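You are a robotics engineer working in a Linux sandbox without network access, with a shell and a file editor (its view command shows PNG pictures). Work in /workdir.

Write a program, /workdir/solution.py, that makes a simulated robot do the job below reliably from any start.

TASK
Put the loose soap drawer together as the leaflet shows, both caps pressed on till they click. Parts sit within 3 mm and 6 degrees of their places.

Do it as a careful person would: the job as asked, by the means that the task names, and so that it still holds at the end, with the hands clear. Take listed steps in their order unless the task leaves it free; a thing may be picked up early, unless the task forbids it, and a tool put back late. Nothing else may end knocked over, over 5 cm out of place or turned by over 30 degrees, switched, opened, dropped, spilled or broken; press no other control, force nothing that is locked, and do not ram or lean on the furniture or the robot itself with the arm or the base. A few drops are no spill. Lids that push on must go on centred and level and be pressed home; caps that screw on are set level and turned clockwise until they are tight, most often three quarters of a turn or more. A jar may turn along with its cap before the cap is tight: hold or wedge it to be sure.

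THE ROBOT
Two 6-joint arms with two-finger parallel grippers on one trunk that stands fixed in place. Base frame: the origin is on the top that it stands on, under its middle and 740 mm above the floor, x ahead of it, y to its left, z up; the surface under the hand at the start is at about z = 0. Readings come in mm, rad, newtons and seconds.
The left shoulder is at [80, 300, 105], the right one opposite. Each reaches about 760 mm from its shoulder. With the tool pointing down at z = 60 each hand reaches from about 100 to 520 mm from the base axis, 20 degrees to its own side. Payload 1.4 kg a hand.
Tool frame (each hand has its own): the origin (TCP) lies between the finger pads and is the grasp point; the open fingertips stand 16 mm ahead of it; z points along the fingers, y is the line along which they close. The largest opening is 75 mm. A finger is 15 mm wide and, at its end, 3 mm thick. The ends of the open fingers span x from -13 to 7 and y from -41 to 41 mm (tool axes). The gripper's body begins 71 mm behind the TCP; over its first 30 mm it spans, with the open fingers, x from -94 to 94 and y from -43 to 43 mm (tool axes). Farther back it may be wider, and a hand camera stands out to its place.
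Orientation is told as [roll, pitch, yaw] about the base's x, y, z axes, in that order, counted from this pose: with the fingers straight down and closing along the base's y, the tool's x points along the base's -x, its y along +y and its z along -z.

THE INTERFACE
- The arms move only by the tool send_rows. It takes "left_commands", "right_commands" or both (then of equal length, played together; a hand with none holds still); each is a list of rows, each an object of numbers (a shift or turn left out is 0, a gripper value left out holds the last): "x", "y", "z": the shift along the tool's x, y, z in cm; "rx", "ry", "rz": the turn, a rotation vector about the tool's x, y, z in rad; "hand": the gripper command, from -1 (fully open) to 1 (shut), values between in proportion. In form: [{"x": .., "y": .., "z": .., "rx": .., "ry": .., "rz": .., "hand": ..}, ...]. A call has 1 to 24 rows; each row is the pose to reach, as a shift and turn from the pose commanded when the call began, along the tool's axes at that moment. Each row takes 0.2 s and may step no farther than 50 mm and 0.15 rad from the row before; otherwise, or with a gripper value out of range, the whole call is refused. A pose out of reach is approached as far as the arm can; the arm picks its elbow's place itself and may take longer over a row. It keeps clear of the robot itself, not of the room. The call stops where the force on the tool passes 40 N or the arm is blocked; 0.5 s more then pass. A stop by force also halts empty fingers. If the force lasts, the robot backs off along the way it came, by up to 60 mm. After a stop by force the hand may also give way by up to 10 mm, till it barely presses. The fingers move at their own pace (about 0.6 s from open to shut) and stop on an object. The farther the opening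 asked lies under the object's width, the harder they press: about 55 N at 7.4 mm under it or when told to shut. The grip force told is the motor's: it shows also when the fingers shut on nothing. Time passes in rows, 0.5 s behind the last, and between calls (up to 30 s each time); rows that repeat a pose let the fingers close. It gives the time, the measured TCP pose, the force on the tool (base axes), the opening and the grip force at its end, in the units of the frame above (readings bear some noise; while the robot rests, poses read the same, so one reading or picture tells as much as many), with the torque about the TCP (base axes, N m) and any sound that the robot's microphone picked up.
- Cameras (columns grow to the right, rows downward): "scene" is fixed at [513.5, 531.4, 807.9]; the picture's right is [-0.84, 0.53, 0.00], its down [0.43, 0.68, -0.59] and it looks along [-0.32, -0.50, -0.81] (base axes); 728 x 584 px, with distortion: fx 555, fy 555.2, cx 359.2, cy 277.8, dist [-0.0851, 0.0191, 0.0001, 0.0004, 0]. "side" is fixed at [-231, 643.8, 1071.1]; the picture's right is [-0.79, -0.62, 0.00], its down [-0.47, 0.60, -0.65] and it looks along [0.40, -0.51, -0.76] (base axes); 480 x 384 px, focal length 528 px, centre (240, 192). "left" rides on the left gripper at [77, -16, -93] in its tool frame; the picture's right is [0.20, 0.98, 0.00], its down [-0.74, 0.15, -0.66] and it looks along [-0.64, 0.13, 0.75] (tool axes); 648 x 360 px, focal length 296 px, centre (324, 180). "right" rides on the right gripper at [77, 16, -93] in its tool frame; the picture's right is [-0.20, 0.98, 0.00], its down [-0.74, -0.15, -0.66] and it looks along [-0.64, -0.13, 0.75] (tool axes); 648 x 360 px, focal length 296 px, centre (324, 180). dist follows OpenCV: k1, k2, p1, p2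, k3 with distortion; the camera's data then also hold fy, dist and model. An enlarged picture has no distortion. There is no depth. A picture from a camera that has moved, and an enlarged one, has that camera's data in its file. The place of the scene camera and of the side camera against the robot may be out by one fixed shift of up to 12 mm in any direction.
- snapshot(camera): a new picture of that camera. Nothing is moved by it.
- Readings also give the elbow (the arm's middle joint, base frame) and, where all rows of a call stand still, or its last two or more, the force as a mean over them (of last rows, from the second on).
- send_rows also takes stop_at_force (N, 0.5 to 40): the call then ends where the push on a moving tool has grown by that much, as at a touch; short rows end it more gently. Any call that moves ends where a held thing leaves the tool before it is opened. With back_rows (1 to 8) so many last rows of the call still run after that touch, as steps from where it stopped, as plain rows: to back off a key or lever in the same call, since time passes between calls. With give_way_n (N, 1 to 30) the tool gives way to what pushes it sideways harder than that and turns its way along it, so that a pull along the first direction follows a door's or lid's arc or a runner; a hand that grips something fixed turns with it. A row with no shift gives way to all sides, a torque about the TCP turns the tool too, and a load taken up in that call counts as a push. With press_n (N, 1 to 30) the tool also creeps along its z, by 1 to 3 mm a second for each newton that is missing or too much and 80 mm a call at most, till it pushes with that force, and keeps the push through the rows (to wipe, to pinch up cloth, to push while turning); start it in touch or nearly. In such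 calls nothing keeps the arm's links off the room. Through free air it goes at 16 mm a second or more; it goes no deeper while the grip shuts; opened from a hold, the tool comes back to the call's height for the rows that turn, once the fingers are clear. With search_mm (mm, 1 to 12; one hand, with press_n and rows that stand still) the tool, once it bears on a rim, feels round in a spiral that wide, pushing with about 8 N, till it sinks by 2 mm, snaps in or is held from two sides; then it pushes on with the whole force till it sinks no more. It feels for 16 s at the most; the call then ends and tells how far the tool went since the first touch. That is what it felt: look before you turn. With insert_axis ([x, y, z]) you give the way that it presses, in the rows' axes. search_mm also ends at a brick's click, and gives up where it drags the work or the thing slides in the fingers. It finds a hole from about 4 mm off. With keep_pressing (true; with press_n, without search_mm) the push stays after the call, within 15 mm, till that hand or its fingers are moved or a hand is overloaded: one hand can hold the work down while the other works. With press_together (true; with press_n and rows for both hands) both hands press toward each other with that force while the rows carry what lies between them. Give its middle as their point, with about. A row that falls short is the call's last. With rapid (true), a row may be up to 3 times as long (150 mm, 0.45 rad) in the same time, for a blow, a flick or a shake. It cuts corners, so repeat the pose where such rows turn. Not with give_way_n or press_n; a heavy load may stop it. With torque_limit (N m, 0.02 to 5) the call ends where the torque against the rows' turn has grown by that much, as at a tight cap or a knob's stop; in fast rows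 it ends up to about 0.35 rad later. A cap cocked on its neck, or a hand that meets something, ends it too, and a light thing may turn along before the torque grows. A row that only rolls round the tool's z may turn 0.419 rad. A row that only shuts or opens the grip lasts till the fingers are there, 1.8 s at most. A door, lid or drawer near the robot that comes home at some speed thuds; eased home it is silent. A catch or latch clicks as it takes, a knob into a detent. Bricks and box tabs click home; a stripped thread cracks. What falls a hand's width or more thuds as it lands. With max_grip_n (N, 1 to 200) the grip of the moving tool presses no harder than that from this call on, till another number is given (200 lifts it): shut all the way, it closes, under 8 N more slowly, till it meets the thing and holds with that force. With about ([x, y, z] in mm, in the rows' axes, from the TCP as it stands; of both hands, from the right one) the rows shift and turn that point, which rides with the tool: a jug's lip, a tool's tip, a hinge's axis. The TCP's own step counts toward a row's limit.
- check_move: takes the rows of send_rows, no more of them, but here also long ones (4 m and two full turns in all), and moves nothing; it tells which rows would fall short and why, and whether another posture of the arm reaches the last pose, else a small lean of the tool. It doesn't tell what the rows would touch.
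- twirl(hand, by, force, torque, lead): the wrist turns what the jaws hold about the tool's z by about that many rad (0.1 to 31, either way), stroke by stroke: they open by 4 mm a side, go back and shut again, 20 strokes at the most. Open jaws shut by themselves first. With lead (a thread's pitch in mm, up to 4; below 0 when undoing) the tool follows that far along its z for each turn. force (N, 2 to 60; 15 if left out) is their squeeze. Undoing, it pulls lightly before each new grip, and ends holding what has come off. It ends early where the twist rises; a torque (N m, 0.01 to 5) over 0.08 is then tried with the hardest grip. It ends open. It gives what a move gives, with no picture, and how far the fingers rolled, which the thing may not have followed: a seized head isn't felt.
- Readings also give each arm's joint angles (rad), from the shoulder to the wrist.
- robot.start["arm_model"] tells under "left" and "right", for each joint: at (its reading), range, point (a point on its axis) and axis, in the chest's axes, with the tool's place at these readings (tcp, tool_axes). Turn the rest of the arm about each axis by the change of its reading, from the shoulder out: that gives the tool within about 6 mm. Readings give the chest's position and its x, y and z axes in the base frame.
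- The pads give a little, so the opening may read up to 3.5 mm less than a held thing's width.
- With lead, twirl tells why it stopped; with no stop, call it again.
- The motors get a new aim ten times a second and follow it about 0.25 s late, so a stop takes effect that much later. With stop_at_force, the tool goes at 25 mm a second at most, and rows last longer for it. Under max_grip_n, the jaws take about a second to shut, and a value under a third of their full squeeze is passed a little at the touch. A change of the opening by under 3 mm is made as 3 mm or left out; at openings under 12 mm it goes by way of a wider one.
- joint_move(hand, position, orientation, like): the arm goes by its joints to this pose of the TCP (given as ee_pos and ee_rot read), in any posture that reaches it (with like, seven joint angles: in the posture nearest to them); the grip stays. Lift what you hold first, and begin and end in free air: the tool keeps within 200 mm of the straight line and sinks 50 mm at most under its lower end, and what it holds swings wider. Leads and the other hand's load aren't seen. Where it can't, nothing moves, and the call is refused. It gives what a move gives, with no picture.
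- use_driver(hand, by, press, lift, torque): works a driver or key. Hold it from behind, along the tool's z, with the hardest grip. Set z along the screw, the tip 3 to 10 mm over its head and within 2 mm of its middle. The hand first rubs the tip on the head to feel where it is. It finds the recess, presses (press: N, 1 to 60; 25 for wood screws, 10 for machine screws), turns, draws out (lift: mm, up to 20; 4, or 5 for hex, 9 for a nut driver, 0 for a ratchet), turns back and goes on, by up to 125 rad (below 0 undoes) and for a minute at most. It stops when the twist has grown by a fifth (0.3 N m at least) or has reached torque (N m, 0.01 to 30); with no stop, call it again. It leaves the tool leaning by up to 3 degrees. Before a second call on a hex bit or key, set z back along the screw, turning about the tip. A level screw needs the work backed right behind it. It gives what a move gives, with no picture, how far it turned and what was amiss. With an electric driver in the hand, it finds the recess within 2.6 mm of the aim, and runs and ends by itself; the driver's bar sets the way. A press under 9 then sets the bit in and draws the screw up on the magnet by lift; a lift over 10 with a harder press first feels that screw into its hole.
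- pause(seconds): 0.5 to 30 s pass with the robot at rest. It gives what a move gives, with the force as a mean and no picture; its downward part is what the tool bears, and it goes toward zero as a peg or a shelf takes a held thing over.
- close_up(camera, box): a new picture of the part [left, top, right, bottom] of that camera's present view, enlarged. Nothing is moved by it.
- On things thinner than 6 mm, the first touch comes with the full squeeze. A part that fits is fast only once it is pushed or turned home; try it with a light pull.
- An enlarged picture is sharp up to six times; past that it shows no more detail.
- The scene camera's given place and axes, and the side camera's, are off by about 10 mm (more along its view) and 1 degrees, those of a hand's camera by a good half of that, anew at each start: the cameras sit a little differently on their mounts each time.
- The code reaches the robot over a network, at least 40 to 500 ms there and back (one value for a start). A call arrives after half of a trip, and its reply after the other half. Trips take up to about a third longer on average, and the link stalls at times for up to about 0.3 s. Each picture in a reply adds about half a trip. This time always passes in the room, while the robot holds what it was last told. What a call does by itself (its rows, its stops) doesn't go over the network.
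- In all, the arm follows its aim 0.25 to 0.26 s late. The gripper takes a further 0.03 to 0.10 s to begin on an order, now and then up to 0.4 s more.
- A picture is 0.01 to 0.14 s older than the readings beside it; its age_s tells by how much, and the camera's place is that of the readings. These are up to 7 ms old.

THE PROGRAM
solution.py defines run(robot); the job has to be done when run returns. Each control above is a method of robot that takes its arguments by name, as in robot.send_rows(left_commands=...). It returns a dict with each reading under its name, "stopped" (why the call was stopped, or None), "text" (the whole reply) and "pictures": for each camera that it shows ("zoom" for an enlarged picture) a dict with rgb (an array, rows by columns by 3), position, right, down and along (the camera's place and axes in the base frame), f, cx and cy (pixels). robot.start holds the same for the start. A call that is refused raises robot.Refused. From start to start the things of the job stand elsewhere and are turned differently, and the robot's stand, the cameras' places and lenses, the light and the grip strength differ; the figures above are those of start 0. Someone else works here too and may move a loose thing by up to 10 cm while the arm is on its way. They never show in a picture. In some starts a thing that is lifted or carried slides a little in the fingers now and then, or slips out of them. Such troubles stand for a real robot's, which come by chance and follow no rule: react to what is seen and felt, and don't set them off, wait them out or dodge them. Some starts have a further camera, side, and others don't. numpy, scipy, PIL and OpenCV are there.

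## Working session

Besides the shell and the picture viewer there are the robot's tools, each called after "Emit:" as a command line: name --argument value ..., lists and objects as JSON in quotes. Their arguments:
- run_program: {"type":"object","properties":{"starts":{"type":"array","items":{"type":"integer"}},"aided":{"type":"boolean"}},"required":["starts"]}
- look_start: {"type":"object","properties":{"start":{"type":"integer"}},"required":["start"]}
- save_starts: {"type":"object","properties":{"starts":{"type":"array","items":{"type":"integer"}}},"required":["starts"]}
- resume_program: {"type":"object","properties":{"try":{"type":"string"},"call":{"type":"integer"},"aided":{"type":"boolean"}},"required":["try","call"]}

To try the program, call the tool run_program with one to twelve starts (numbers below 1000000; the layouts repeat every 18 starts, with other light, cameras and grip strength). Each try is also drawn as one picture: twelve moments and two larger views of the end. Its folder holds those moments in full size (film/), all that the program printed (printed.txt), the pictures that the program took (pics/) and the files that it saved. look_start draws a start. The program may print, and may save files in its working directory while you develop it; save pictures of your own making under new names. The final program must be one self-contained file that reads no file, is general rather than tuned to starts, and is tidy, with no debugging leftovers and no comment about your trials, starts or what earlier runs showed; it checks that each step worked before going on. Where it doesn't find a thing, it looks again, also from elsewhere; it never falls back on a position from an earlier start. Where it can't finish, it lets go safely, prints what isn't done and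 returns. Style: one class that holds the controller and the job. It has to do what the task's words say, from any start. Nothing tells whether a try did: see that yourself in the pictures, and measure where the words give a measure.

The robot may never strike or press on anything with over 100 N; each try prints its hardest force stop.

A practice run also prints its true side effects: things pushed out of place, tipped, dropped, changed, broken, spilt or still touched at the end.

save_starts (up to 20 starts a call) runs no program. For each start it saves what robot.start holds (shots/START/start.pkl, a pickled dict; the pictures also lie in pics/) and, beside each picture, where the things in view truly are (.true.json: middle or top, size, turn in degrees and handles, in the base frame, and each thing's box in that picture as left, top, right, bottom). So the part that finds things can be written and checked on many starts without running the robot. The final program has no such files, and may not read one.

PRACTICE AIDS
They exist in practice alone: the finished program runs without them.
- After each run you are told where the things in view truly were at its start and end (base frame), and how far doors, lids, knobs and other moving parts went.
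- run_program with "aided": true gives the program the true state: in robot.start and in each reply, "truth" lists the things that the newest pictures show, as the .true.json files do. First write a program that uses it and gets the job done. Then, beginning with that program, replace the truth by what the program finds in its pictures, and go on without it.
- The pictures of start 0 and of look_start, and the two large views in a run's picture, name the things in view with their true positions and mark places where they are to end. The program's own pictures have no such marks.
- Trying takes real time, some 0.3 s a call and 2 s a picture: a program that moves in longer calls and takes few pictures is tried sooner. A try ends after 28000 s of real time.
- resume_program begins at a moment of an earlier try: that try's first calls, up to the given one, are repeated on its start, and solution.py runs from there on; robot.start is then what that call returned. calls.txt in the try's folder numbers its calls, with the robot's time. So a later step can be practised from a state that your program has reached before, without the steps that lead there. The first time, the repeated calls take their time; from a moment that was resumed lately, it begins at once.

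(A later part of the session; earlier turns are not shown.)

```bash
cd /workdir && ls && wc -l src/*.py && cat src/a_geom.py src/b_shapes.py
```

```text
dev
pics
runs
shots
solution.py
src
start0
tools_view.py
v
   198 src/a_geom.py
    67 src/b_shapes.py
   255 src/c_vision.py
   201 src/d_arm.py
   258 src/e_search.py
   260 src/f_plan.py
   375 src/g_core.py
   134 src/h_find.py
   367 src/i_job.py
  2115 total
from contextlib import suppress
from types import SimpleNamespace as Record

import cv2
import numpy as np
from scipy.spatial import ConvexHull

EX, EY, EZ = np.eye(3)
DOWN = np.diag([-1.0, 1.0, -1.0])
CHANCE = np.random.default_rng(0)


# ---------------------------------------------------------------- poses

def unit(v):
    return v / np.maximum(np.linalg.norm(v, axis=-1, keepdims=True), 1e-9)


def turn(vector):
    """Rotation matrices of rotation vectors."""
    v = np.asarray(vector, float)
    angle = np.linalg.norm(v, axis=-1)[..., None, None]
    k = unit(v)
    cross = np.zeros(v.shape + (3,))
    cross[..., [2, 0, 1], [1, 2, 0]] = k
    cross[..., [1, 2, 0], [2, 0, 1]] = -k
    return np.eye(3) + np.sin(angle) * cross + (1 - np.cos(angle)) * cross @ cross


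def turn_vector(rotation):
    return cv2.Rodrigues(np.ascontiguousarray(rotation[:3, :3]))[0].ravel()


def pose(place=(0, 0, 0), rotation=np.eye(3)):
    place = np.asarray(place, float)
    out = np.zeros(np.broadcast_shapes(place.shape[:-1], rotation.shape[:-2]) + (4, 4))
    out[..., :3, :3], out[..., :3, 3], out[..., 3, 3] = rotation, place, 1
    return out


def inverse(frame):
    back = np.swapaxes(frame[..., :3, :3], -1, -2)
    return pose(-(back @ frame[..., :3, 3:])[..., 0], back)


def apply(frame, points):
    return points @ np.swapaxes(frame[..., :3, :3], -1, -2) + frame[..., None, :3, 3]


def shifted(frame, shift):
    return pose(frame[..., :3, 3] + shift, frame[..., :3, :3])


def nudged(frame, step):
    """The frame shifted by step[:3] and turned about its own origin by step[3:], in outer axes."""
    return pose(frame[..., :3, 3] + step[..., :3], turn(step[..., 3:]) @ frame[..., :3, :3])


def step_to(frame, goal):
    return np.r_[goal[:3, 3] - frame[:3, 3], turn_vector(goal[:3, :3] @ frame[:3, :3].T)]


def spread(mm, degrees):
    """Covariance of a step."""
    return np.diag(np.r_[np.ones(3) * mm, np.radians(np.ones(3) * degrees)] ** 2)


# ---------------------------------------------------------------- shapes

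def box(x0, x1, y0, y1, z0, z1, bevel=0.3):
    return Record(kind="box", low=np.array([min(x0, x1), min(y0, y1), z0], float),
                  high=np.array([max(x0, x1), max(y0, y1), z1], float), bevel=bevel)


def rod(x, y, radius, z0, z1, bevel=1.0):
    return Record(kind="rod", low=np.array([x - radius, y - radius, z0], float),
                  high=np.array([x + radius, y + radius, z1], float), bevel=bevel)


def hull(corners):
    corners = np.array(corners, float)
    return Record(kind="hull", low=corners.min(0), high=corners.max(0), corners=corners,
                  planes=np.unique(ConvexHull(corners).equations.round(6), axis=0))


def line_edge(a, b, side1, side2, bevel=0.0):
    """Rows of edge samples: point, tangent, the two faces' normals, bevel radius."""
    a, b = np.array(a, float), np.array(b, float)
    length = np.linalg.norm(b - a)
    count = max(int(length / 1.5), 1)
    rim = min(bevel + 0.5, length / 2)
    at = rim + (length - 2 * rim) * (np.arange(count)[:, None] + 0.5) / count
    return np.c_[a + unit(b - a) * at, np.tile(np.r_[unit(b - a), side1, side2, bevel], (count, 1))]


def ring_edge(x, y, z, radius, up=0, bevel=0.0, flat=False):
    """A circle about z: a rim that faces up or down, a mark on an end face, or a groove."""
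    angle = np.linspace(0, 2 * np.pi, int(radius * 4.2), endpoint=False)
    out = np.c_[np.cos(angle), np.sin(angle), 0 * angle]
    end = np.tile(EZ * up, (len(out), 1))
    return np.c_[out * radius + [x, y, z], np.cross(EZ, out), end if up else out,
                 end if flat else out, np.full(len(out), bevel)]


def solid_edges(solid):
    low, high = solid.low, solid.high
    if solid.kind == "rod":
        (x, y, _), radius = (low + high) / 2, (high[0] - low[0]) / 2
        flank = line_edge((x, y, low[2] + 1), (x, y, high[2] - 1), 0 * EZ, 0 * EZ)
        flanks = [np.c_[flank[:, :-1], np.full(len(flank), side * radius)] for side in (1, -1)]
        return flanks + [ring_edge(x, y, low[2], radius, -1, solid.bevel),
                         ring_edge(x, y, high[2], radius, 1, solid.bevel)]
    edges = []
    if solid.kind == "box":
        for along in range(3):
            i, j = (along + 1) % 3, (along + 2) % 3
            for si, sj in ((1, 1), (1, -1), (-1, 1), (-1, -1)):
                a = low.copy()
                a[i], a[j] = (high if si > 0 else low)[i], (high if sj > 0 else low)[j]
                b = a + np.eye(3)[along] * (high - low)
                edges.append(line_edge(a, b, np.eye(3)[i] * si, np.eye(3)[j] * sj, solid.bevel))
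        return edges
    on = np.abs(solid.corners @ solid.planes[:, :3].T + solid.planes[:, 3]) < 1e-3
    for i, j in zip(*np.triu_indices(len(solid.planes), 1)):
        ends = solid.corners[on[:, i] & on[:, j]]
        if len(ends) == 2:
            edges.append(line_edge(*ends, solid.planes[i, :3], solid.planes[j, :3]))
    return edges


def gaps(solids, points):
    """Signed distance from points to the nearest of the solids."""
    least = np.full(points.shape[:-1], np.inf)
    for solid in solids:
        if solid.kind == "hull":
            gap = (points @ solid.planes[:, :3].T + solid.planes[:, 3]).max(-1)
        else:
            half = (solid.high - solid.low) / 2
            x, y, z = np.moveaxis(np.abs(points - solid.low - half), -1, 0)
            if solid.kind == "rod":
                x, y, z = np.hypot(x, y) - half[0], -half[1], z - half[2]
            else:
                x, y, z = x - half[0], y - half[1], z - half[2]
            gap = np.sqrt(np.maximum(x, 0) ** 2 + np.maximum(y, 0) ** 2 + np.maximum(z, 0) ** 2)
            gap += np.minimum(np.maximum(np.maximum(x, y), z), 0)
        least = np.minimum(least, gap)
    return least


def ray_depths(solids, origin, rays, shrink=0.0):
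    """How far along each ray, in its own lengths, the first of the solids is met."""
    nearest = np.full(len(rays), np.inf)
    rays = np.where(np.abs(rays) < 1e-9, 1e-9, rays)
    steep = (1 / rays).T
    for solid in solids:
        if solid.kind == "hull":
            rate = solid.planes[:, :3] @ rays.T
            rate[np.abs(rate) < 1e-9] = 1e-9
            at = -(solid.planes[:, :3] @ origin + solid.planes[:, 3] + shrink)[:, None] / rate
            enter, leave = np.where(rate < 0, at, 0).max(0), np.where(rate > 0, at, np.inf).min(0)
        else:
            inset = shrink + 0.3 * solid.bevel * (shrink > 0)
            a = (solid.low + inset - origin)[:, None] * steep
            b = (solid.high - inset - origin)[:, None] * steep
            enter, leave = np.minimum(a, b).max(0), np.maximum(a, b).min(0)
            if solid.kind == "rod":
                off = origin[:2] - (solid.low + solid.high)[:2] / 2
                square = rays[:, 0] ** 2 + rays[:, 1] ** 2
                middle = -(rays[:, :2] @ off) / square
                radius = (solid.high[0] - solid.low[0]) / 2 - inset
                chord = middle ** 2 - (off @ off - radius ** 2) / square
                chord = np.sign(chord) * np.sqrt(np.abs(chord))
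                enter, leave = np.maximum(enter, middle - chord), np.minimum(leave, middle + chord)
        nearest = np.where((enter < leave) & (enter > 0) & (enter < nearest), enter, nearest)
    return nearest


def shape(colour, solids, marks=(), plain=(), bulk=None):
    """A rigid thing: its solids and the edges that show on it. Plain solids show no edges.
    The bulk is a rough stand-in for the solids."""
    rows = np.vstack([edge for solid in solids for edge in solid_edges(solid)])
    solids = list(solids) + list(plain)
    point, tangent, side1, side2 = np.split(rows[:, :12], 4, axis=1)
    flank = ~side1.any(1)
    filled = [gaps(solids, point + 0.2 * (a * side1 + b * side2)) < 0 for a, b in ((1, -1), (-1, 1), (1, 1))]
    count = np.sum(filled, axis=0)
    hollow = (count == 2) & ~(filled[0] & filled[1]) & ~flank
    rows[hollow & filled[0], 6:9] *= -1
    rows[hollow & filled[1], 9:12] *= -1
    rows[hollow, 12] = 0
    kept = (count == 0) | hollow | flank
    order = np.flatnonzero(kept)
    rows = np.vstack([rows[kept], *marks])
    hollow = np.r_[hollow[kept], np.zeros(len(rows) - len(order), bool)]
    low, high = np.min([s.low for s in solids], 0), np.max([s.high for s in solids], 0)
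    return Record(colour=colour, solids=solids, bulk=bulk or solids, edges=rows, hollow=hollow, low=low, high=high,
                  mark=np.arange(len(rows)) >= len(order), middle=(low + high) / 2,
                  radius=np.linalg.norm(high - low) / 2, lot=np.arange(len(rows)) * 0.618034 % 1)
# ---------------------------------------------------------------- the kit
# Millimetres. The drawer's frame has its origin under the drawer's middle, x toward its back and z up.
# Each part's frame has its origin at its foot and lies parallel to the drawer's when the part is seated.

def pair(x0, x1, y0, y1, z0, z1, bevel=0.3, x=None, y=None):
    """Two boxes, mirrored about the given x or y and counted from there."""
    if x is not None:
        return [box(x + side * x0, x + side * x1, y0, y1, z0, z1, bevel) for side in (1, -1)]
    return [box(x0, x1, y + side * y0, y + side * y1, z0, z1, bevel) for side in (1, -1)]


def tray(length, width, wall, foot, floor, top):
    return [*pair(-length, length, width - wall, width, foot, top, y=0),
            *pair(length - wall, length, wall - width, width - wall, foot, top, x=0),
            box(wall - length, length - wall, wall - width, width - wall, foot, floor)]


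def plate(length, width):
    """A divider's wall with the lead-in at its foot."""
    return [hull([(x * (length - cut), y * (width - cut), z)
                  for x in (1, -1) for y in (1, -1) for z, cut in ((0, 1.4), (1.5, 0), (55, 0))])]


def bored(radius, height, bore, ends, groove=None):
    marks = [ring_edge(0, 0, height * (up > 0), bore, up, flat=True) for up in ends]
    return [rod(0, 0, radius, 0, height)], marks + ([ring_edge(0, 0, groove, radius)] if groove else [])


def kit_shapes():
    flange = hull([(x, y, z) for y in (-82, 82) for x, z in
                   ((-95, 0), (-92, 0), (-92, 57.8), (-93.5, 60), (-94.5, 60), (-95, 57.8))])
    drawer = [flange, box(92, 95, -75, 75, 0, 60), *pair(-92, 92, 72, 75, 0, 60, y=0), box(-92, 92, -72, 72, 0, 4),
              *pair(-92, -87, 2.25, 5.35, 4, 52.3, 0.1, y=-12), *pair(87, 92, 2.25, 5.35, 4, 52.3, 0.1, y=-12),
              *pair(2.25, 5.35, -72, -67, 4, 52.3, 0.1, x=-22), *pair(2.25, 5.35, 67, 72, 4, 52.3, 0.1, x=50),
              rod(-30, 32, 4, 4, 50, 1.5), rod(75, 32, 8, 4, 38, 0.6), rod(75, 32, 4, 38, 47, 1.5)]
    clips = [*pair(-62, -38, 75.3, 87.7, 0, 10, 2, y=0), *pair(58, 82, 75.3, 87.7, 0, 10, 2, y=0),
             box(95.5, 107.7, -30, 30, 0, 10, 2), *pair(-26, 14, 2.3, 8.6, 0, 12, 1, y=145),
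             *pair(2.3, 8.6, 230, 270, 0, 12, 1, x=50), *pair(2.3, 8.6, 230, 270, 0, 12, 1, x=-30),
             *pair(7.5, 13.6, -270, -170, 0, 12, 1, x=90)]
    long, short, gate = plate(91.6, 2), plate(2, 28.6), plate(2, 40.5)
    ribs = pair(2.2, 5.4, 2, 7, 2.7, 48, 0.1, x=50) + pair(2.2, 5.4, -7, -2, 2.7, 48, 0.1, x=-22)
    cup = tray(53.2, 26.2, 3, 1.4, 4.3, 40) + [box(-22, -16, -14, 14, 4.3, 54, 1), rod(25, 0, 8, 4.3, 12, 0.6),
                                               rod(25, 0, 5, 12, 36, 1.5)]
    panel = [box(-14, 0, -88, 88, 0, 70, 2.5), box(0, 2.8, -70, 70, 60, 63),
             *pair(0, 3.8, 82.6, 88, 5.5, 56.3, y=0), *pair(3.8, 7, 77, 88, 5.5, 56.3, y=0)]
    sieve = [box(-28.7, 28.7, -26.3, 26.3, 1, 5.2, 0.5), rod(0, 0, 6, 5.2, 52)]
    sheet = hull([(x, y, z) for y in (-210, 210) for x, z in ((-96, 1), (-94, 0), (41, 264), (39, 265))])
    prop = hull([(x, y, z) for y in (-200, 200) for x, z in ((-93, 0), (96, 0), (39, 255))])
    return {"table": shape("wood", [box(-100, 800, -700, 700, -40, 0)]),
            "mast": shape("black", [rod(0, 0, 50, 0, 110), rod(0, 0, 24, 110, 900)]),
            "leaflet": shape("white", [sheet], plain=[prop], bulk=[prop]),
            "drawer": shape("white", drawer),
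            "board": shape("grey", [box(-145, 125, -330, 330, -12, 0, 1.5)]),
            "clips": shape("black", clips),
            "long divider": shape("purple", long + ribs, bulk=long),
            "liquid gate": shape("blue", gate),
            "short divider": shape("purple", short),
            "softener cup": shape("pink", cup, plain=[box(-52, 52, -25, 25, 0, 1.4)],
                                  bulk=[box(-53.2, 53.2, -26.2, 26.2, 0, 40)]),
            "siphon cap": shape("blue", *bored(9.5, 42, 5.5, [-1], 26)),
            "prewash sieve": shape("teal", sieve, plain=[box(-27.7, 27.7, -25.3, 25.3, 0, 1)], bulk=sieve),
            "release catch": shape("green", *bored(9, 20, 4.5, [-1], 11)),
            "level float": shape("red", *bored(12, 22.2, 5.4, [-1, 1])),
            "front panel": shape("white", panel, bulk=panel[:1])}


SHAPES = kit_shapes()
```

```bash
cd /workdir && cat src/c_vision.py src/d_arm.py
```

```text
# ---------------------------------------------------------------- pictures

HUES = {"purple": (0.58, 0.39, 0.80), "blue": (0.20, 0.42, 0.75), "pink": (0.80, 0.47, 0.58),
        "teal": (0.18, 0.58, 0.58), "red": (0.78, 0.16, 0.16), "green": (0.30, 0.58, 0.27),
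        "wood": (0.78, 0.60, 0.42)}
SHADE = 0.25        # what an edge counts for where its colours cannot be relied on
CHROMA = np.array([[1.0, -0.5, -0.5], [0.0, 0.866, -0.866]], np.float32)


def likeness(rgb, colour):
    """From 0 to 1: how well pixels match a colour."""
    red, green, blue = rgb[..., 0], rgb[..., 1], rgb[..., 2]
    bright = np.maximum(np.maximum(red, green), blue)
    if colour == "black":
        return np.clip(1.4 - bright / 100, 0, 1)
    u, v = (red - (green + blue) / 2) / (bright + 12), 0.866 * (green - blue) / (bright + 12)
    if colour == "grey":
        return 1 - likeness(rgb, "wood")
    if colour == "white":
        return np.clip(bright / 200, 0, 1.2) * np.clip(1.5 - 3.5 * np.hypot(u, v), 0, 1)
    hue = CHROMA @ HUES[colour] / max(HUES[colour])
    strength = float(np.linalg.norm(hue))
    cos, sin = (hue / strength).tolist()
    match = (u * cos + v * sin - 1.6 * np.abs(v * cos - u * sin)) / strength
    return np.clip(2.2 * match - (0.75 if colour == "blue" else 0.4), 0, 1)


def body(name, form, frame, doubt=None):
    """A shape or camera at a pose. With a doubt (a covariance), a fit may move it.
    Its benefit is what an edge counts for although the colours do not match."""
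    return Record(name=name, form=form, pose=frame, doubt=doubt, benefit=0.03)


def unspun(doubt, item, frame):
    """The doubt about a part's pose, without the spin of a round one about its own axis."""
    keep = np.eye(6)
    keep[3:, 3:] -= 0.999 * np.outer(frame[:3, 2], frame[:3, 2]) * item.round
    return keep @ doubt @ keep


def camera_pose(picture):
    axes = np.c_[picture["right"], picture["down"], picture["along"]]
    u, _, v = np.linalg.svd(axes)
    return pose(picture["position"], u @ v)


def view(picture, gains, camera, arms=(), riders=()):
    """A picture, with the bodies of the arms as they stood; riders are given in the camera's frame."""
    rgb = cv2.GaussianBlur(np.asarray(picture["rgb"], np.float32), (0, 0), 0.7) * gains
    return Record(rgb=rgb, camera=camera, f=picture["f"], size=np.array(rgb.shape[1::-1]),
                  centre=np.array([picture["cx"], picture["cy"]]) - 0.5, arms=list(arms), riders=list(riders))


def blockers(seen):
    return seen.arms + [body(rider.name, rider.form, seen.camera.pose @ rider.pose) for rider in seen.riders]


def project(seen, points):
    local = (points - seen.camera.pose[:3, 3]) @ seen.camera.pose[:3, :3]
    depth = np.maximum(local[..., 2], 1.0)
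    return local[..., :2] / depth[..., None] * seen.f + seen.centre, depth


def pixel_rays(seen, pixels):
    return np.c_[(pixels - seen.centre) / seen.f, np.ones(len(pixels))] @ seen.camera.pose[:3, :3].T


def in_frame(seen, pixels, rim=3):
    return ((pixels >= rim) & (pixels <= seen.size - 1 - rim)).all(-1)


def cast(bodies, origin, rays, shrink=0.0):
    """Depth and index of the first body on each ray."""
    depth, which = np.full(len(rays), np.inf), np.full(len(rays), -1)
    ways = unit(rays)
    for index, thing in enumerate(bodies):
        axes = thing.pose[:3, :3]
        middle = axes @ thing.form.middle + thing.pose[:3, 3] - origin
        reach = middle @ middle - thing.form.radius ** 2
        near = np.flatnonzero(ways @ middle > (np.sqrt(reach) if reach > 0 else -np.inf))
        if len(near):
            hit = ray_depths(thing.form.solids, (origin - thing.pose[:3, 3]) @ axes, rays[near] @ axes, shrink)
            closer = hit < depth[near]
            depth[near[closer]], which[near[closer]] = hit[closer], index
    return depth, which


def outline(seen, thing, scene, pitch=9.0, most=450):
    """Samples of the thing's edges that the view shows, with their places and normals in the picture."""
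    form, axes, eye = thing.form, thing.pose[:3, :3], seen.camera.pose[:3, 3]
    pixel, depth = project(seen, apply(thing.pose, form.edges[:, :3]))
    index = np.flatnonzero((depth > 25) & in_frame(seen, pixel, -60))
    share = 1.5 * seen.f / depth[index] / pitch
    share *= np.clip(60 / (form.radius * seen.f / depth[index]), 1, 3)
    share *= min(1.0, 2 * most / max(np.minimum(share, 1).sum(), 1))
    index = index[form.lot[index] < share]
    if len(index) < 3:
        return Record(index=index)
    point, tangent, side1, side2 = np.split(form.edges[index, :12], 4, axis=1)
    bevel = form.edges[index, 12:]
    sight = unit((eye - thing.pose[:3, 3]) @ axes - point)
    facing1, facing2 = (side1 * sight).sum(1), (side2 * sight).sum(1)
    flank, both = ~side1.any(1), side1 + side2
    out = unit(np.cross(tangent, sight))
    out *= np.where((out * both).sum(1, keepdims=True) < 0, -1, 1)
    rim = flank | ((facing1 * facing2 < 0) & ~form.hollow[index])
    point = point + bevel * (np.where(rim[:, None], out, unit(both)) - both)
    out[flank] *= np.sign(bevel[flank])
    world = apply(thing.pose, point)
    pixel, depth = project(seen, world)
    along = project(seen, world + 0.1 * tangent @ axes.T)[0] - pixel
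    normal = unit(along)[:, ::-1] * [1, -1]
    normal *= np.sign(((project(seen, world + 0.1 * out @ axes.T)[0] - pixel) * normal).sum(1, keepdims=True) + 1e-12)
    keep = (rim | (np.minimum(facing1, facing2) > np.where(form.mark[index], 0.2, 0.06))) & in_frame(seen, pixel)
    keep &= np.linalg.norm(along, axis=1) > 0.02 * seen.f / depth
    keep, scene = np.flatnonzero(keep), scene + blockers(seen)
    keep = keep[cast(scene, eye, pixel_rays(seen, pixel[keep]), 0.12)[0] > depth[keep] - 1.0]
    beyond = cast(scene, eye, pixel_rays(seen, pixel[keep] + 3 * normal[keep]))[1]
    alike = np.array([other.form.colour == form.colour for other in scene] + [False])
    return Record(seen=seen, thing=thing, index=index[keep], point=point[keep], pixel=pixel[keep],
                  normal=normal[keep], depth=depth[keep], rim=rim[keep], free=rim[keep] & ~alike[beyond],
                  soft=np.where(rim[keep], 0.0, 0.4 * np.abs(bevel[keep, 0])))


def profiles(line, reach):
    """Edge strength across each sample, from -reach to reach pixels."""
    steps = np.arange(-reach - 3, reach + 4, dtype=np.float32)
    across = (line.pixel[:, None] + steps[:, None] * line.normal[:, None]).astype(np.float32)
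    tangent = (line.normal[:, None, ::-1] * [1, -1]).astype(np.float32)
    rgb = sum(cv2.remap(line.seen.rgb, across + k * tangent, None, cv2.INTER_LINEAR, borderMode=cv2.BORDER_REPLICATE)
              for k in (-2.0, 0.0, 2.0)) / 3
    change = np.linalg.norm(rgb[:, 4:-2] - rgb[:, 2:-4], axis=2)
    strength = change ** 2 / (change ** 2 + 9.0 ** 2)
    like = likeness(rgb, line.thing.form.colour)
    inside, outside = like[:, :-6], like[:, 6:]
    if line.thing.form.colour in HUES:
        gate = np.where(line.free[:, None], np.clip(2 * (inside - outside), line.thing.benefit, 1),
                        np.clip(np.minimum(inside, outside), line.thing.benefit, 0.6))
    else:
        gate = np.where(line.free[:, None], np.clip(0.45 + 3.5 * (inside - outside), 0.15, 1), 0.6)
    return change, strength * gate


def find_peaks(line, reach, count=4):
    """Adds the likeliest edge crossings of each sample to the outline."""
    change, score = profiles(line, reach)
    before, here, after = change[:, :-2], change[:, 1:-1], change[:, 2:]
    score = score[:, 1:-1] * ((here > before) & (here >= after))
    steps = np.arange(1 - reach, reach)
    best = np.argsort(-score * np.exp(-0.7 * (steps / reach) ** 2), axis=1)[:, :count]
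    exact = steps + np.clip((before - after) / np.minimum(2 * (before + after - 2 * here), -1e-6), -0.5, 0.5)
    line.offsets = np.take_along_axis(exact, best, 1)
    line.weights = np.take_along_axis(score, best, 1)


def sensitivity(line):
    """The samples' offsets along their normals, and how these change with a step of thing and camera."""
    seen = line.seen
    world = apply(line.thing.pose, line.point)
    pixel, depth = project(seen, world)
    lean = ((pixel - seen.centre) * line.normal).sum(1)
    rate = np.c_[line.normal * seen.f, -lean] / depth[:, None] @ seen.camera.pose[:3, :3].T
    rates = [(mover, sign * np.c_[rate, np.cross(world - mover.pose[:3, 3], rate)])
             for mover, sign in ((line.thing, 1), (seen.camera, -1)) if mover.doubt is not None]
    return ((pixel - line.pixel) * line.normal).sum(1), rates


def match(line, offset, blur):
    """Each sample's distance to its edge in the picture, and how sure that match is."""
    miss = line.offsets - offset[:, None]
    weight = line.weights * np.exp(-0.5 * (miss / blur[:, None]) ** 2)
    total = weight.sum(1)
    return (weight * miss).sum(1) / (total + 1e-9), total / (total + 0.2)


def noise(line):
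    return np.hypot(0.6, (0.12 + line.soft) * line.seen.f / line.depth)


def fit(views, things, scene, rounds=3):
    """Moves the doubtful things and cameras until the things' edges lie on those in the views.

    Each mover gets its remaining covariance as .left, each thing and camera its share of matched
    samples as .score and their number as .count."""
    movers = list({id(m): m for m in [v.camera for v in views] + things if m.doubt is not None}.values())
    slots = {id(m): slice(6 * i, 6 * i + 6) for i, m in enumerate(movers)}
    priors = [(m.pose.copy(), np.linalg.inv(m.doubt)) for m in movers]
    for mover in movers:
        mover.left = mover.doubt
    lines = []
    for lap in range(rounds if movers else 0):
        lines = [outline(seen, thing, scene) for seen in views for thing in things
                 if thing.doubt is not None or seen.camera.doubt is not None]
        lines = [line for line in lines if len(line.index) > 2]
        for line in lines:
            line.floor = noise(line)
            line.blur = np.sqrt(sum(((rate @ (4 * m.left * (lap > 0) + m.doubt * 0.08 ** lap)) * rate).sum(1)
                                    for m, rate in sensitivity(line)[1]))
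            find_peaks(line, int(np.clip(2.2 * np.percentile(line.blur, 80) + 3, 4, 60)))
        for sweep in range(7):
            normal, pull = np.zeros((6 * len(movers),) * 2), np.zeros(6 * len(movers))
            for mover, (start, firm) in zip(movers, priors):
                normal[slots[id(mover)], slots[id(mover)]] = firm
                pull[slots[id(mover)]] = firm @ step_to(mover.pose, start)
            for line in lines:
                offset, rates = sensitivity(line)
                blur = np.hypot(1.5 * line.floor, line.blur * 0.72 ** sweep)
                miss, sure = match(line, offset, blur)
                weight = 0.25 * sure / (line.floor ** 2 + 0.1 * blur ** 2)
                for mover, rate in rates:
                    pull[slots[id(mover)]] += rate.T @ (weight * miss)
                    for other, other_rate in rates:
                        normal[slots[id(mover)], slots[id(other)]] += rate.T @ (weight[:, None] * other_rate)
            covariance = np.linalg.inv(normal)
            step = covariance @ pull
            for mover in movers:
                mover.pose = nudged(mover.pose, step[slots[id(mover)]])
                mover.left = covariance[slots[id(mover)], slots[id(mover)]]
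    for item in things + [seen.camera for seen in views]:
        found = [agreement(line) for line in lines if line.thing is item or line.seen.camera is item]
        item.count = sum(len(f) for f in found)
        item.score = sum(f.sum() for f in found) / max(item.count, 1)
    return lines


def agreement(line):
    return match(line, sensitivity(line)[0], 1.5 * noise(line))[1] * 1.25


def search(views, mover, things, scene):
    """Tries steps of the mover all over its doubt and takes the one that puts most samples on edges."""
    lines = [outline(seen, thing, scene, most=200) for seen in views for thing in things
             if mover is thing or mover is seen.camera]
    lines, root = [line for line in lines if len(line.index) > 2], np.linalg.cholesky(mover.doubt)
    if not lines:
        return
    for line in lines:
        line.rate = next(rate for owner, rate in sensitivity(line)[1] if owner is mover) @ root
        line.span = np.linalg.norm(line.rate, axis=1).mean()
        line.reach = int(min(3 * line.span, 120)) + 3
        line.table = profiles(line, line.reach)[1].astype(np.float32)
    rates = np.vstack([line.rate / line.span for line in lines])
    _, gain, axes = np.linalg.svd(rates / np.sqrt(len(rates)), full_matrices=False)
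    steps = CHANCE.normal(size=(7000, 6)) * 1.2
    for width in (0.2, 0.14, 0.1, 0.06, 0.03):
        total = -0.004 * len(rates) * (steps ** 2).sum(1)
        for line in lines:
            size = 2 * int(width * line.span / 2 + 0.5) + 1
            table = cv2.blur(cv2.dilate(line.table, np.ones((1, size))), (size, 1))
            at = np.clip(steps @ line.rate.T + line.reach + 0.5, 0, 2 * line.reach).astype(int)
            total += table.ravel()[at + np.arange(len(table)) * table.shape[1]].sum(1)
        best = steps[np.argsort(-total)[:40]]
        scatter = CHANCE.normal(size=(40, 40, 6)) * np.minimum(0.4 * width / gain, 0.5) @ axes
        steps = np.vstack([best, (best[:, None] + scatter).reshape(-1, 6)])
    mover.pose = nudged(mover.pose, root @ best[0])
# ---------------------------------------------------------------- the arm
# Joints are counted alike on both arms: swivel, shoulder, elbow, wrist pitch, wrist yaw, roll.

OUTSET, UPPER_ARM, FOREARM, KINK, DROP = 20.0, 264.0, 252.2, 0.2401, 74.0
WRIST = np.array([-44.0, 0.0, -166.3])
LIMITS = np.array([[-2.3, -1.536, 0.55, -1.536, -1.45, -2.059], [2.3, 2.059, 3.0, 1.536, 1.45, 2.059]])
JOINT_AXES = np.array([EZ, EY, EY, EY, EX, EZ])
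JOINT_STEPS = np.array([0 * EZ, OUTSET * EX, UPPER_ARM * EZ, FOREARM * (turn(-KINK * EY) @ EZ), -DROP * EZ, 0 * EZ])
FINGERTIP, WIDEST = 16.0, 75.0
NO_LOAD = np.zeros((0, 4))


def droop(arm, angles):
    """How far the joints give under the arm's weight, which their readings do not show."""
    pitch = angles[..., 1:4].sum(-1) - np.pi
    give = np.zeros(angles.shape)
    give[..., 1], give[..., 3] = 0.005 * np.sin(angles[..., 1]), -0.010 * np.sin(pitch)
    give[..., 4] = -0.0085 * np.sin(angles[..., 4]) * np.cos(pitch)
    return arm.soft * give


def joints_for(arm, tool):
    """The joint readings that bring the tool to these poses; not numbers where the arm is too short."""
    tool = inverse(arm.base) @ tool
    x, y, z = np.moveaxis(tool[..., :3, :3] @ WRIST + tool[..., :3, 3], -1, 0)
    swivel = np.arctan2(y, x)
    m = turn(-swivel[..., None] * EZ) @ tool[..., :3, :3] @ DOWN
    pitch = np.arctan2(m[..., 0, 2], m[..., 2, 2])
    out, up = np.hypot(x, y) - OUTSET + DROP * np.sin(pitch), z + DROP * np.cos(pitch)
    cosine = (out ** 2 + up ** 2 - UPPER_ARM ** 2 - FOREARM ** 2) / (2 * UPPER_ARM * FOREARM)
    bend = np.arccos(np.where(np.abs(cosine) < 1, cosine, np.nan))
    shoulder = np.arctan2(out, up) - np.arctan2(FOREARM * np.sin(bend), UPPER_ARM + FOREARM * np.cos(bend))
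    angles = np.stack([swivel, shoulder, bend + KINK, pitch + np.pi - shoulder - bend - KINK,
                       np.arcsin(np.clip(-m[..., 1, 2], -1, 1)), np.arctan2(m[..., 1, 0], m[..., 1, 1])], -1)
    return angles - droop(arm, angles) - arm.offsets


def leeway(joints):
    """Angle to the nearest joint limit; below zero where a pose is out of reach."""
    return np.nan_to_num(np.minimum(joints - LIMITS[0], LIMITS[1] - joints).min(-1), nan=-1.0)


def links(arm, joints):
    """Frames of the six links and, last, of the tool."""
    angles = joints + arm.offsets + droop(arm, joints + arm.offsets) - [0, 0, 0, np.pi, 0, 0]
    frame, frames = arm.base, []
    for index, (axis, step) in enumerate(zip(JOINT_AXES, JOINT_STEPS)):
        frame = frame @ pose(step, turn(angles[..., index, None] * axis))
        frames.append(frame)
    return np.stack(frames + [frame @ pose(-DOWN @ WRIST, DOWN)], -3)


def tool_at(arm, joints):
    return links(arm, joints)[..., -1, :, :]


def finger_shape(side):
    """A finger whose pad lies in the tool's plane y = 0."""
    def piece(*levels):
        return hull([(x, side * y, z) for z, back, inner, outer in levels for x in (back, 6.8) for y in (inner, outer)])
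    tip, knee, flare, root = (16, -5.2, 0, 2.7), (-11, -28.7, 0.5, 7.5), (-38, -54, 2.6, 18.6), (-52, -90, 2.6, 26)
    return shape("black", [piece(tip, knee), piece(knee, flare)],
                 plain=[piece(flare, root), box(-97, 7, side * 2.6, side * 26, -71, -52)])


def camera_shape(side):
    stalk = hull([(x, y + dy, z + dz) for x, y, z in ((-20, 0, -122), (72, 17 * side, -108))
                  for dy in (-5, 5) for dz in (-5, 5)])
    return shape("black", [stalk, box(70, 100, 17 * side - 14, 17 * side + 14, -120, -92)])


def beads(*lines):
    """Balls (place and radius) strung along lines, each given as its two ends and a count."""
    return np.vstack([np.linspace(a, b, count) for a, b, count in lines])


def finger_balls():
    near = [((x0, y0, 16, 0), (x1, y1, -11, 0), 7) for x0, x1 in ((6.8, 6.8), (0.8, -11), (-5.2, -28.7))
            for y0, y1 in ((0, 0.5), (2.7, 7.5))]
    far = [((x0, y0, -16, 1.5), (x1, y1, -40, 2.5), 5) for x0, x1 in ((6, 6), (-12, -24), (-33, -56))
           for y0, y1 in ((2, 5), (9, 18))]
    return beads(*near, *far, ((-64, 8, -50, 6), (-92, 8, -57, 6), 4), ((-64, 20, -50, 7), (-92, 20, -58, 8), 4),
                 ((0, 16, -57, 13), (-48, 16, -57, 13), 4))


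def palm_balls(side):
    return beads(*[((-5, y, -78, 17), (-85, y, -78, 17), 4) for y in (-32, 0, 32)],
                 ((-44, 0, -110, 36), (-44, 0, -170, 38), 3), ((0, 3 * side, -119, 11), (84, 17 * side, -106, 11), 6),
                 ((84, 17 * side, -105, 27), (84, 17 * side, -105, 27), 1))


FINGERS, FINGER_BALLS = {side: finger_shape(side) for side in (1, -1)}, finger_balls()
PALM = shape("black", [box(-97, 7, -43, 43, -88, -66), rod(-44, 0, 29, -195, -88), box(-94, -70, -16, 16, -108, -88)])
CAMERAS = {"left": camera_shape(-1), "right": camera_shape(1)}
PALM_BALLS = {"left": palm_balls(-1), "right": palm_balls(1)}
LINKS = [shape("white", [solid]) for solid in (rod(5, 0, 48, -105, 40), rod(0, 0, 40, -35, 300),
                                               box(-92, 35, -36, 36, -35, 275), box(-35, 78, -36, 36, -106, 35))]
LINK_BALLS = {1: beads(((0, 0, 130, 42), (0, 0, 264, 50), 3)), 2: beads(((-45, 0, 45, 50), (-60, 0, 245, 46), 5)),
              3: beads(((20, 0, -30, 48), (45, 0, -74, 44), 2))}


def gripper_bodies(hand, tool, width):
    """The two fingers, the palm and the camera."""
    fingers = [body("finger", form, tool @ pose(side * width / 2 * EY)) for side, form in FINGERS.items()]
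    return fingers + [body("palm", PALM, tool), body("camera", CAMERAS[hand], tool)]


def arm_bodies(arm, joints, width):
    frames = links(arm, joints)
    return gripper_bodies(arm.hand, frames[-1], width) + [body("link", *link) for link in zip(LINKS, frames)]


def placed(frames, balls):
    points = apply(frames, balls[..., :3])
    return np.concatenate([points, np.broadcast_to(balls[..., 3:], points.shape[:-1] + (1,))], -1)


def gripper_balls(hand, tools, width):
    gap = np.multiply.outer(np.asarray(width) / 2, [0, 1, 0, 0])[..., None, :]
    return np.concatenate([placed(tools, (FINGER_BALLS + gap) * [1, side, 1, 1]) for side in (1, -1)]
                          + [placed(tools, PALM_BALLS[hand])], -2)


def arm_balls(arm, joints, width, load=NO_LOAD):
    """Balls that fill the moving arm and the load in its tool frame."""
    frames = np.moveaxis(links(arm, joints), -3, 0)
    return np.concatenate([gripper_balls(arm.hand, frames[-1], width), placed(frames[-1], load)]
                          + [placed(frames[index], balls) for index, balls in LINK_BALLS.items()], -2)


def clearance(balls, bodies, most=10.0):
    """The least gap between each set of balls and the bodies, up to the given most."""
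    points, radii = balls[..., :3].reshape(-1, 3).astype(np.float32), balls[..., 3].ravel()
    least = np.full(len(points), float(most))
    for thing in bodies if len(points) else ():
        form, back = thing.form, inverse(thing.pose).astype(np.float32)
        x, y, z = np.abs(back[:3, :3] @ points.T + (back[:3, 3] - form.middle).astype(np.float32)[:, None])
        half = (form.high - form.low) / 2
        near = np.flatnonzero(np.maximum(np.maximum(x - half[0], y - half[1]), z - half[2]) < radii + most)
        if len(near):
            least[near] = np.minimum(least[near], gaps(form.solids, apply(back, points[near])) - radii[near])
    return least.reshape(balls.shape[:-1]).min(-1)


def room_for(arm, joints, widths, obstacles, most, load=NO_LOAD):
    """For rows of joint angles: the arm's least gap to the obstacles and, where it is folded, to itself."""
    room, folded = clearance(arm_balls(arm, joints, widths, load), obstacles, most), joints[:, 2] > 1.9
    frames, widths = links(arm, joints[folded]), np.broadcast_to(widths, len(joints))[folded]
    for index, link in enumerate(LINKS[:2]):
        balls = gripper_balls(arm.hand, inverse(frames[:, index]) @ frames[:, -1], widths)
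        room[folded] = np.minimum(room[folded], clearance(balls, [body("link", link, pose())], most + 7) - 7)
    return room


# ---------------------------------------------------------------- calibration of an arm by its camera

ARM_DOUBT = np.r_[7.0, 7.0, 3.5, np.radians([0.6, 0.6, 1.6, 0.8, 1.2, 3.5, 1.2, 3.0]), [0.5] * 3, [0.008] * 3]
ARM_PLAY = spread(0.7, 0.2)


def erring(arm, errors):
    """The arm with a shift of its starting place, a lean of its foot, offsets of its joints and of its camera."""
    guess = Record(base=pose(rotation=turn(np.r_[errors[3:5], 0])), offsets=errors[5:11], soft=True,
                   mount=nudged(pose(), errors[11:]) @ arm.seen_mount)
    guess.base[:3, 3] = tool_at(arm.nominal, arm.first)[:3, 3] + errors[:3] - tool_at(guess, arm.first)[:3, 3]
    return guess


def steps_to(frames, goals):
    turns = goals[..., :3, :3] @ np.swapaxes(frames[..., :3, :3], -1, -2)
    return np.concatenate([goals[..., :3, 3] - frames[..., :3, 3],
                           (turns[..., [2, 0, 1], [1, 2, 0]] - turns[..., [1, 2, 0], [2, 0, 1]]) / 2], -1)


def camera_rates(arm, joints):
    """The camera's poses at these readings, and how they change with the arm's errors."""
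    tries = arm.errors + np.vstack([np.zeros(len(ARM_DOUBT)), 1e-4 * np.eye(len(ARM_DOUBT))])
    guesses = [erring(arm, errors) for errors in tries]
    frames = np.array([tool_at(guess, joints) @ guess.mount for guess in guesses])
    return frames[0], np.moveaxis(steps_to(frames[0], frames[1:]), 0, -1) / 1e-4


def calibrate(arm):
    """Fits the arm's errors to all the places where its camera has been found."""
    firm = np.diag(ARM_DOUBT ** -2.0)
    arm.doubt = np.linalg.inv(firm)
    if arm.sightings:
        joints, found, left = (np.array(column) for column in zip(*arm.sightings))
        sure = np.linalg.inv(left + ARM_PLAY)
        for slack in (400, 60, 12, 12):
            frames, rates = camera_rates(arm, joints)
            miss = steps_to(frames, found)
            trust = sure / (1 + np.einsum("ni,nij,nj->n", miss, sure, miss) / slack)[:, None, None]
            arm.doubt = np.linalg.inv(firm + np.einsum("nia,nij,njb->ab", rates, trust, rates))
            arm.errors = arm.errors + arm.doubt @ (np.einsum("nia,nij,nj->a", rates, trust, miss) - firm @ arm.errors)
    vars(arm).update(vars(erring(arm, arm.errors)))


def expected_camera(arm, joints):
    frame, rate = camera_rates(arm, joints)
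    return body(arm.hand, None, frame, rate @ arm.doubt @ rate.T + 2 * ARM_PLAY)
```

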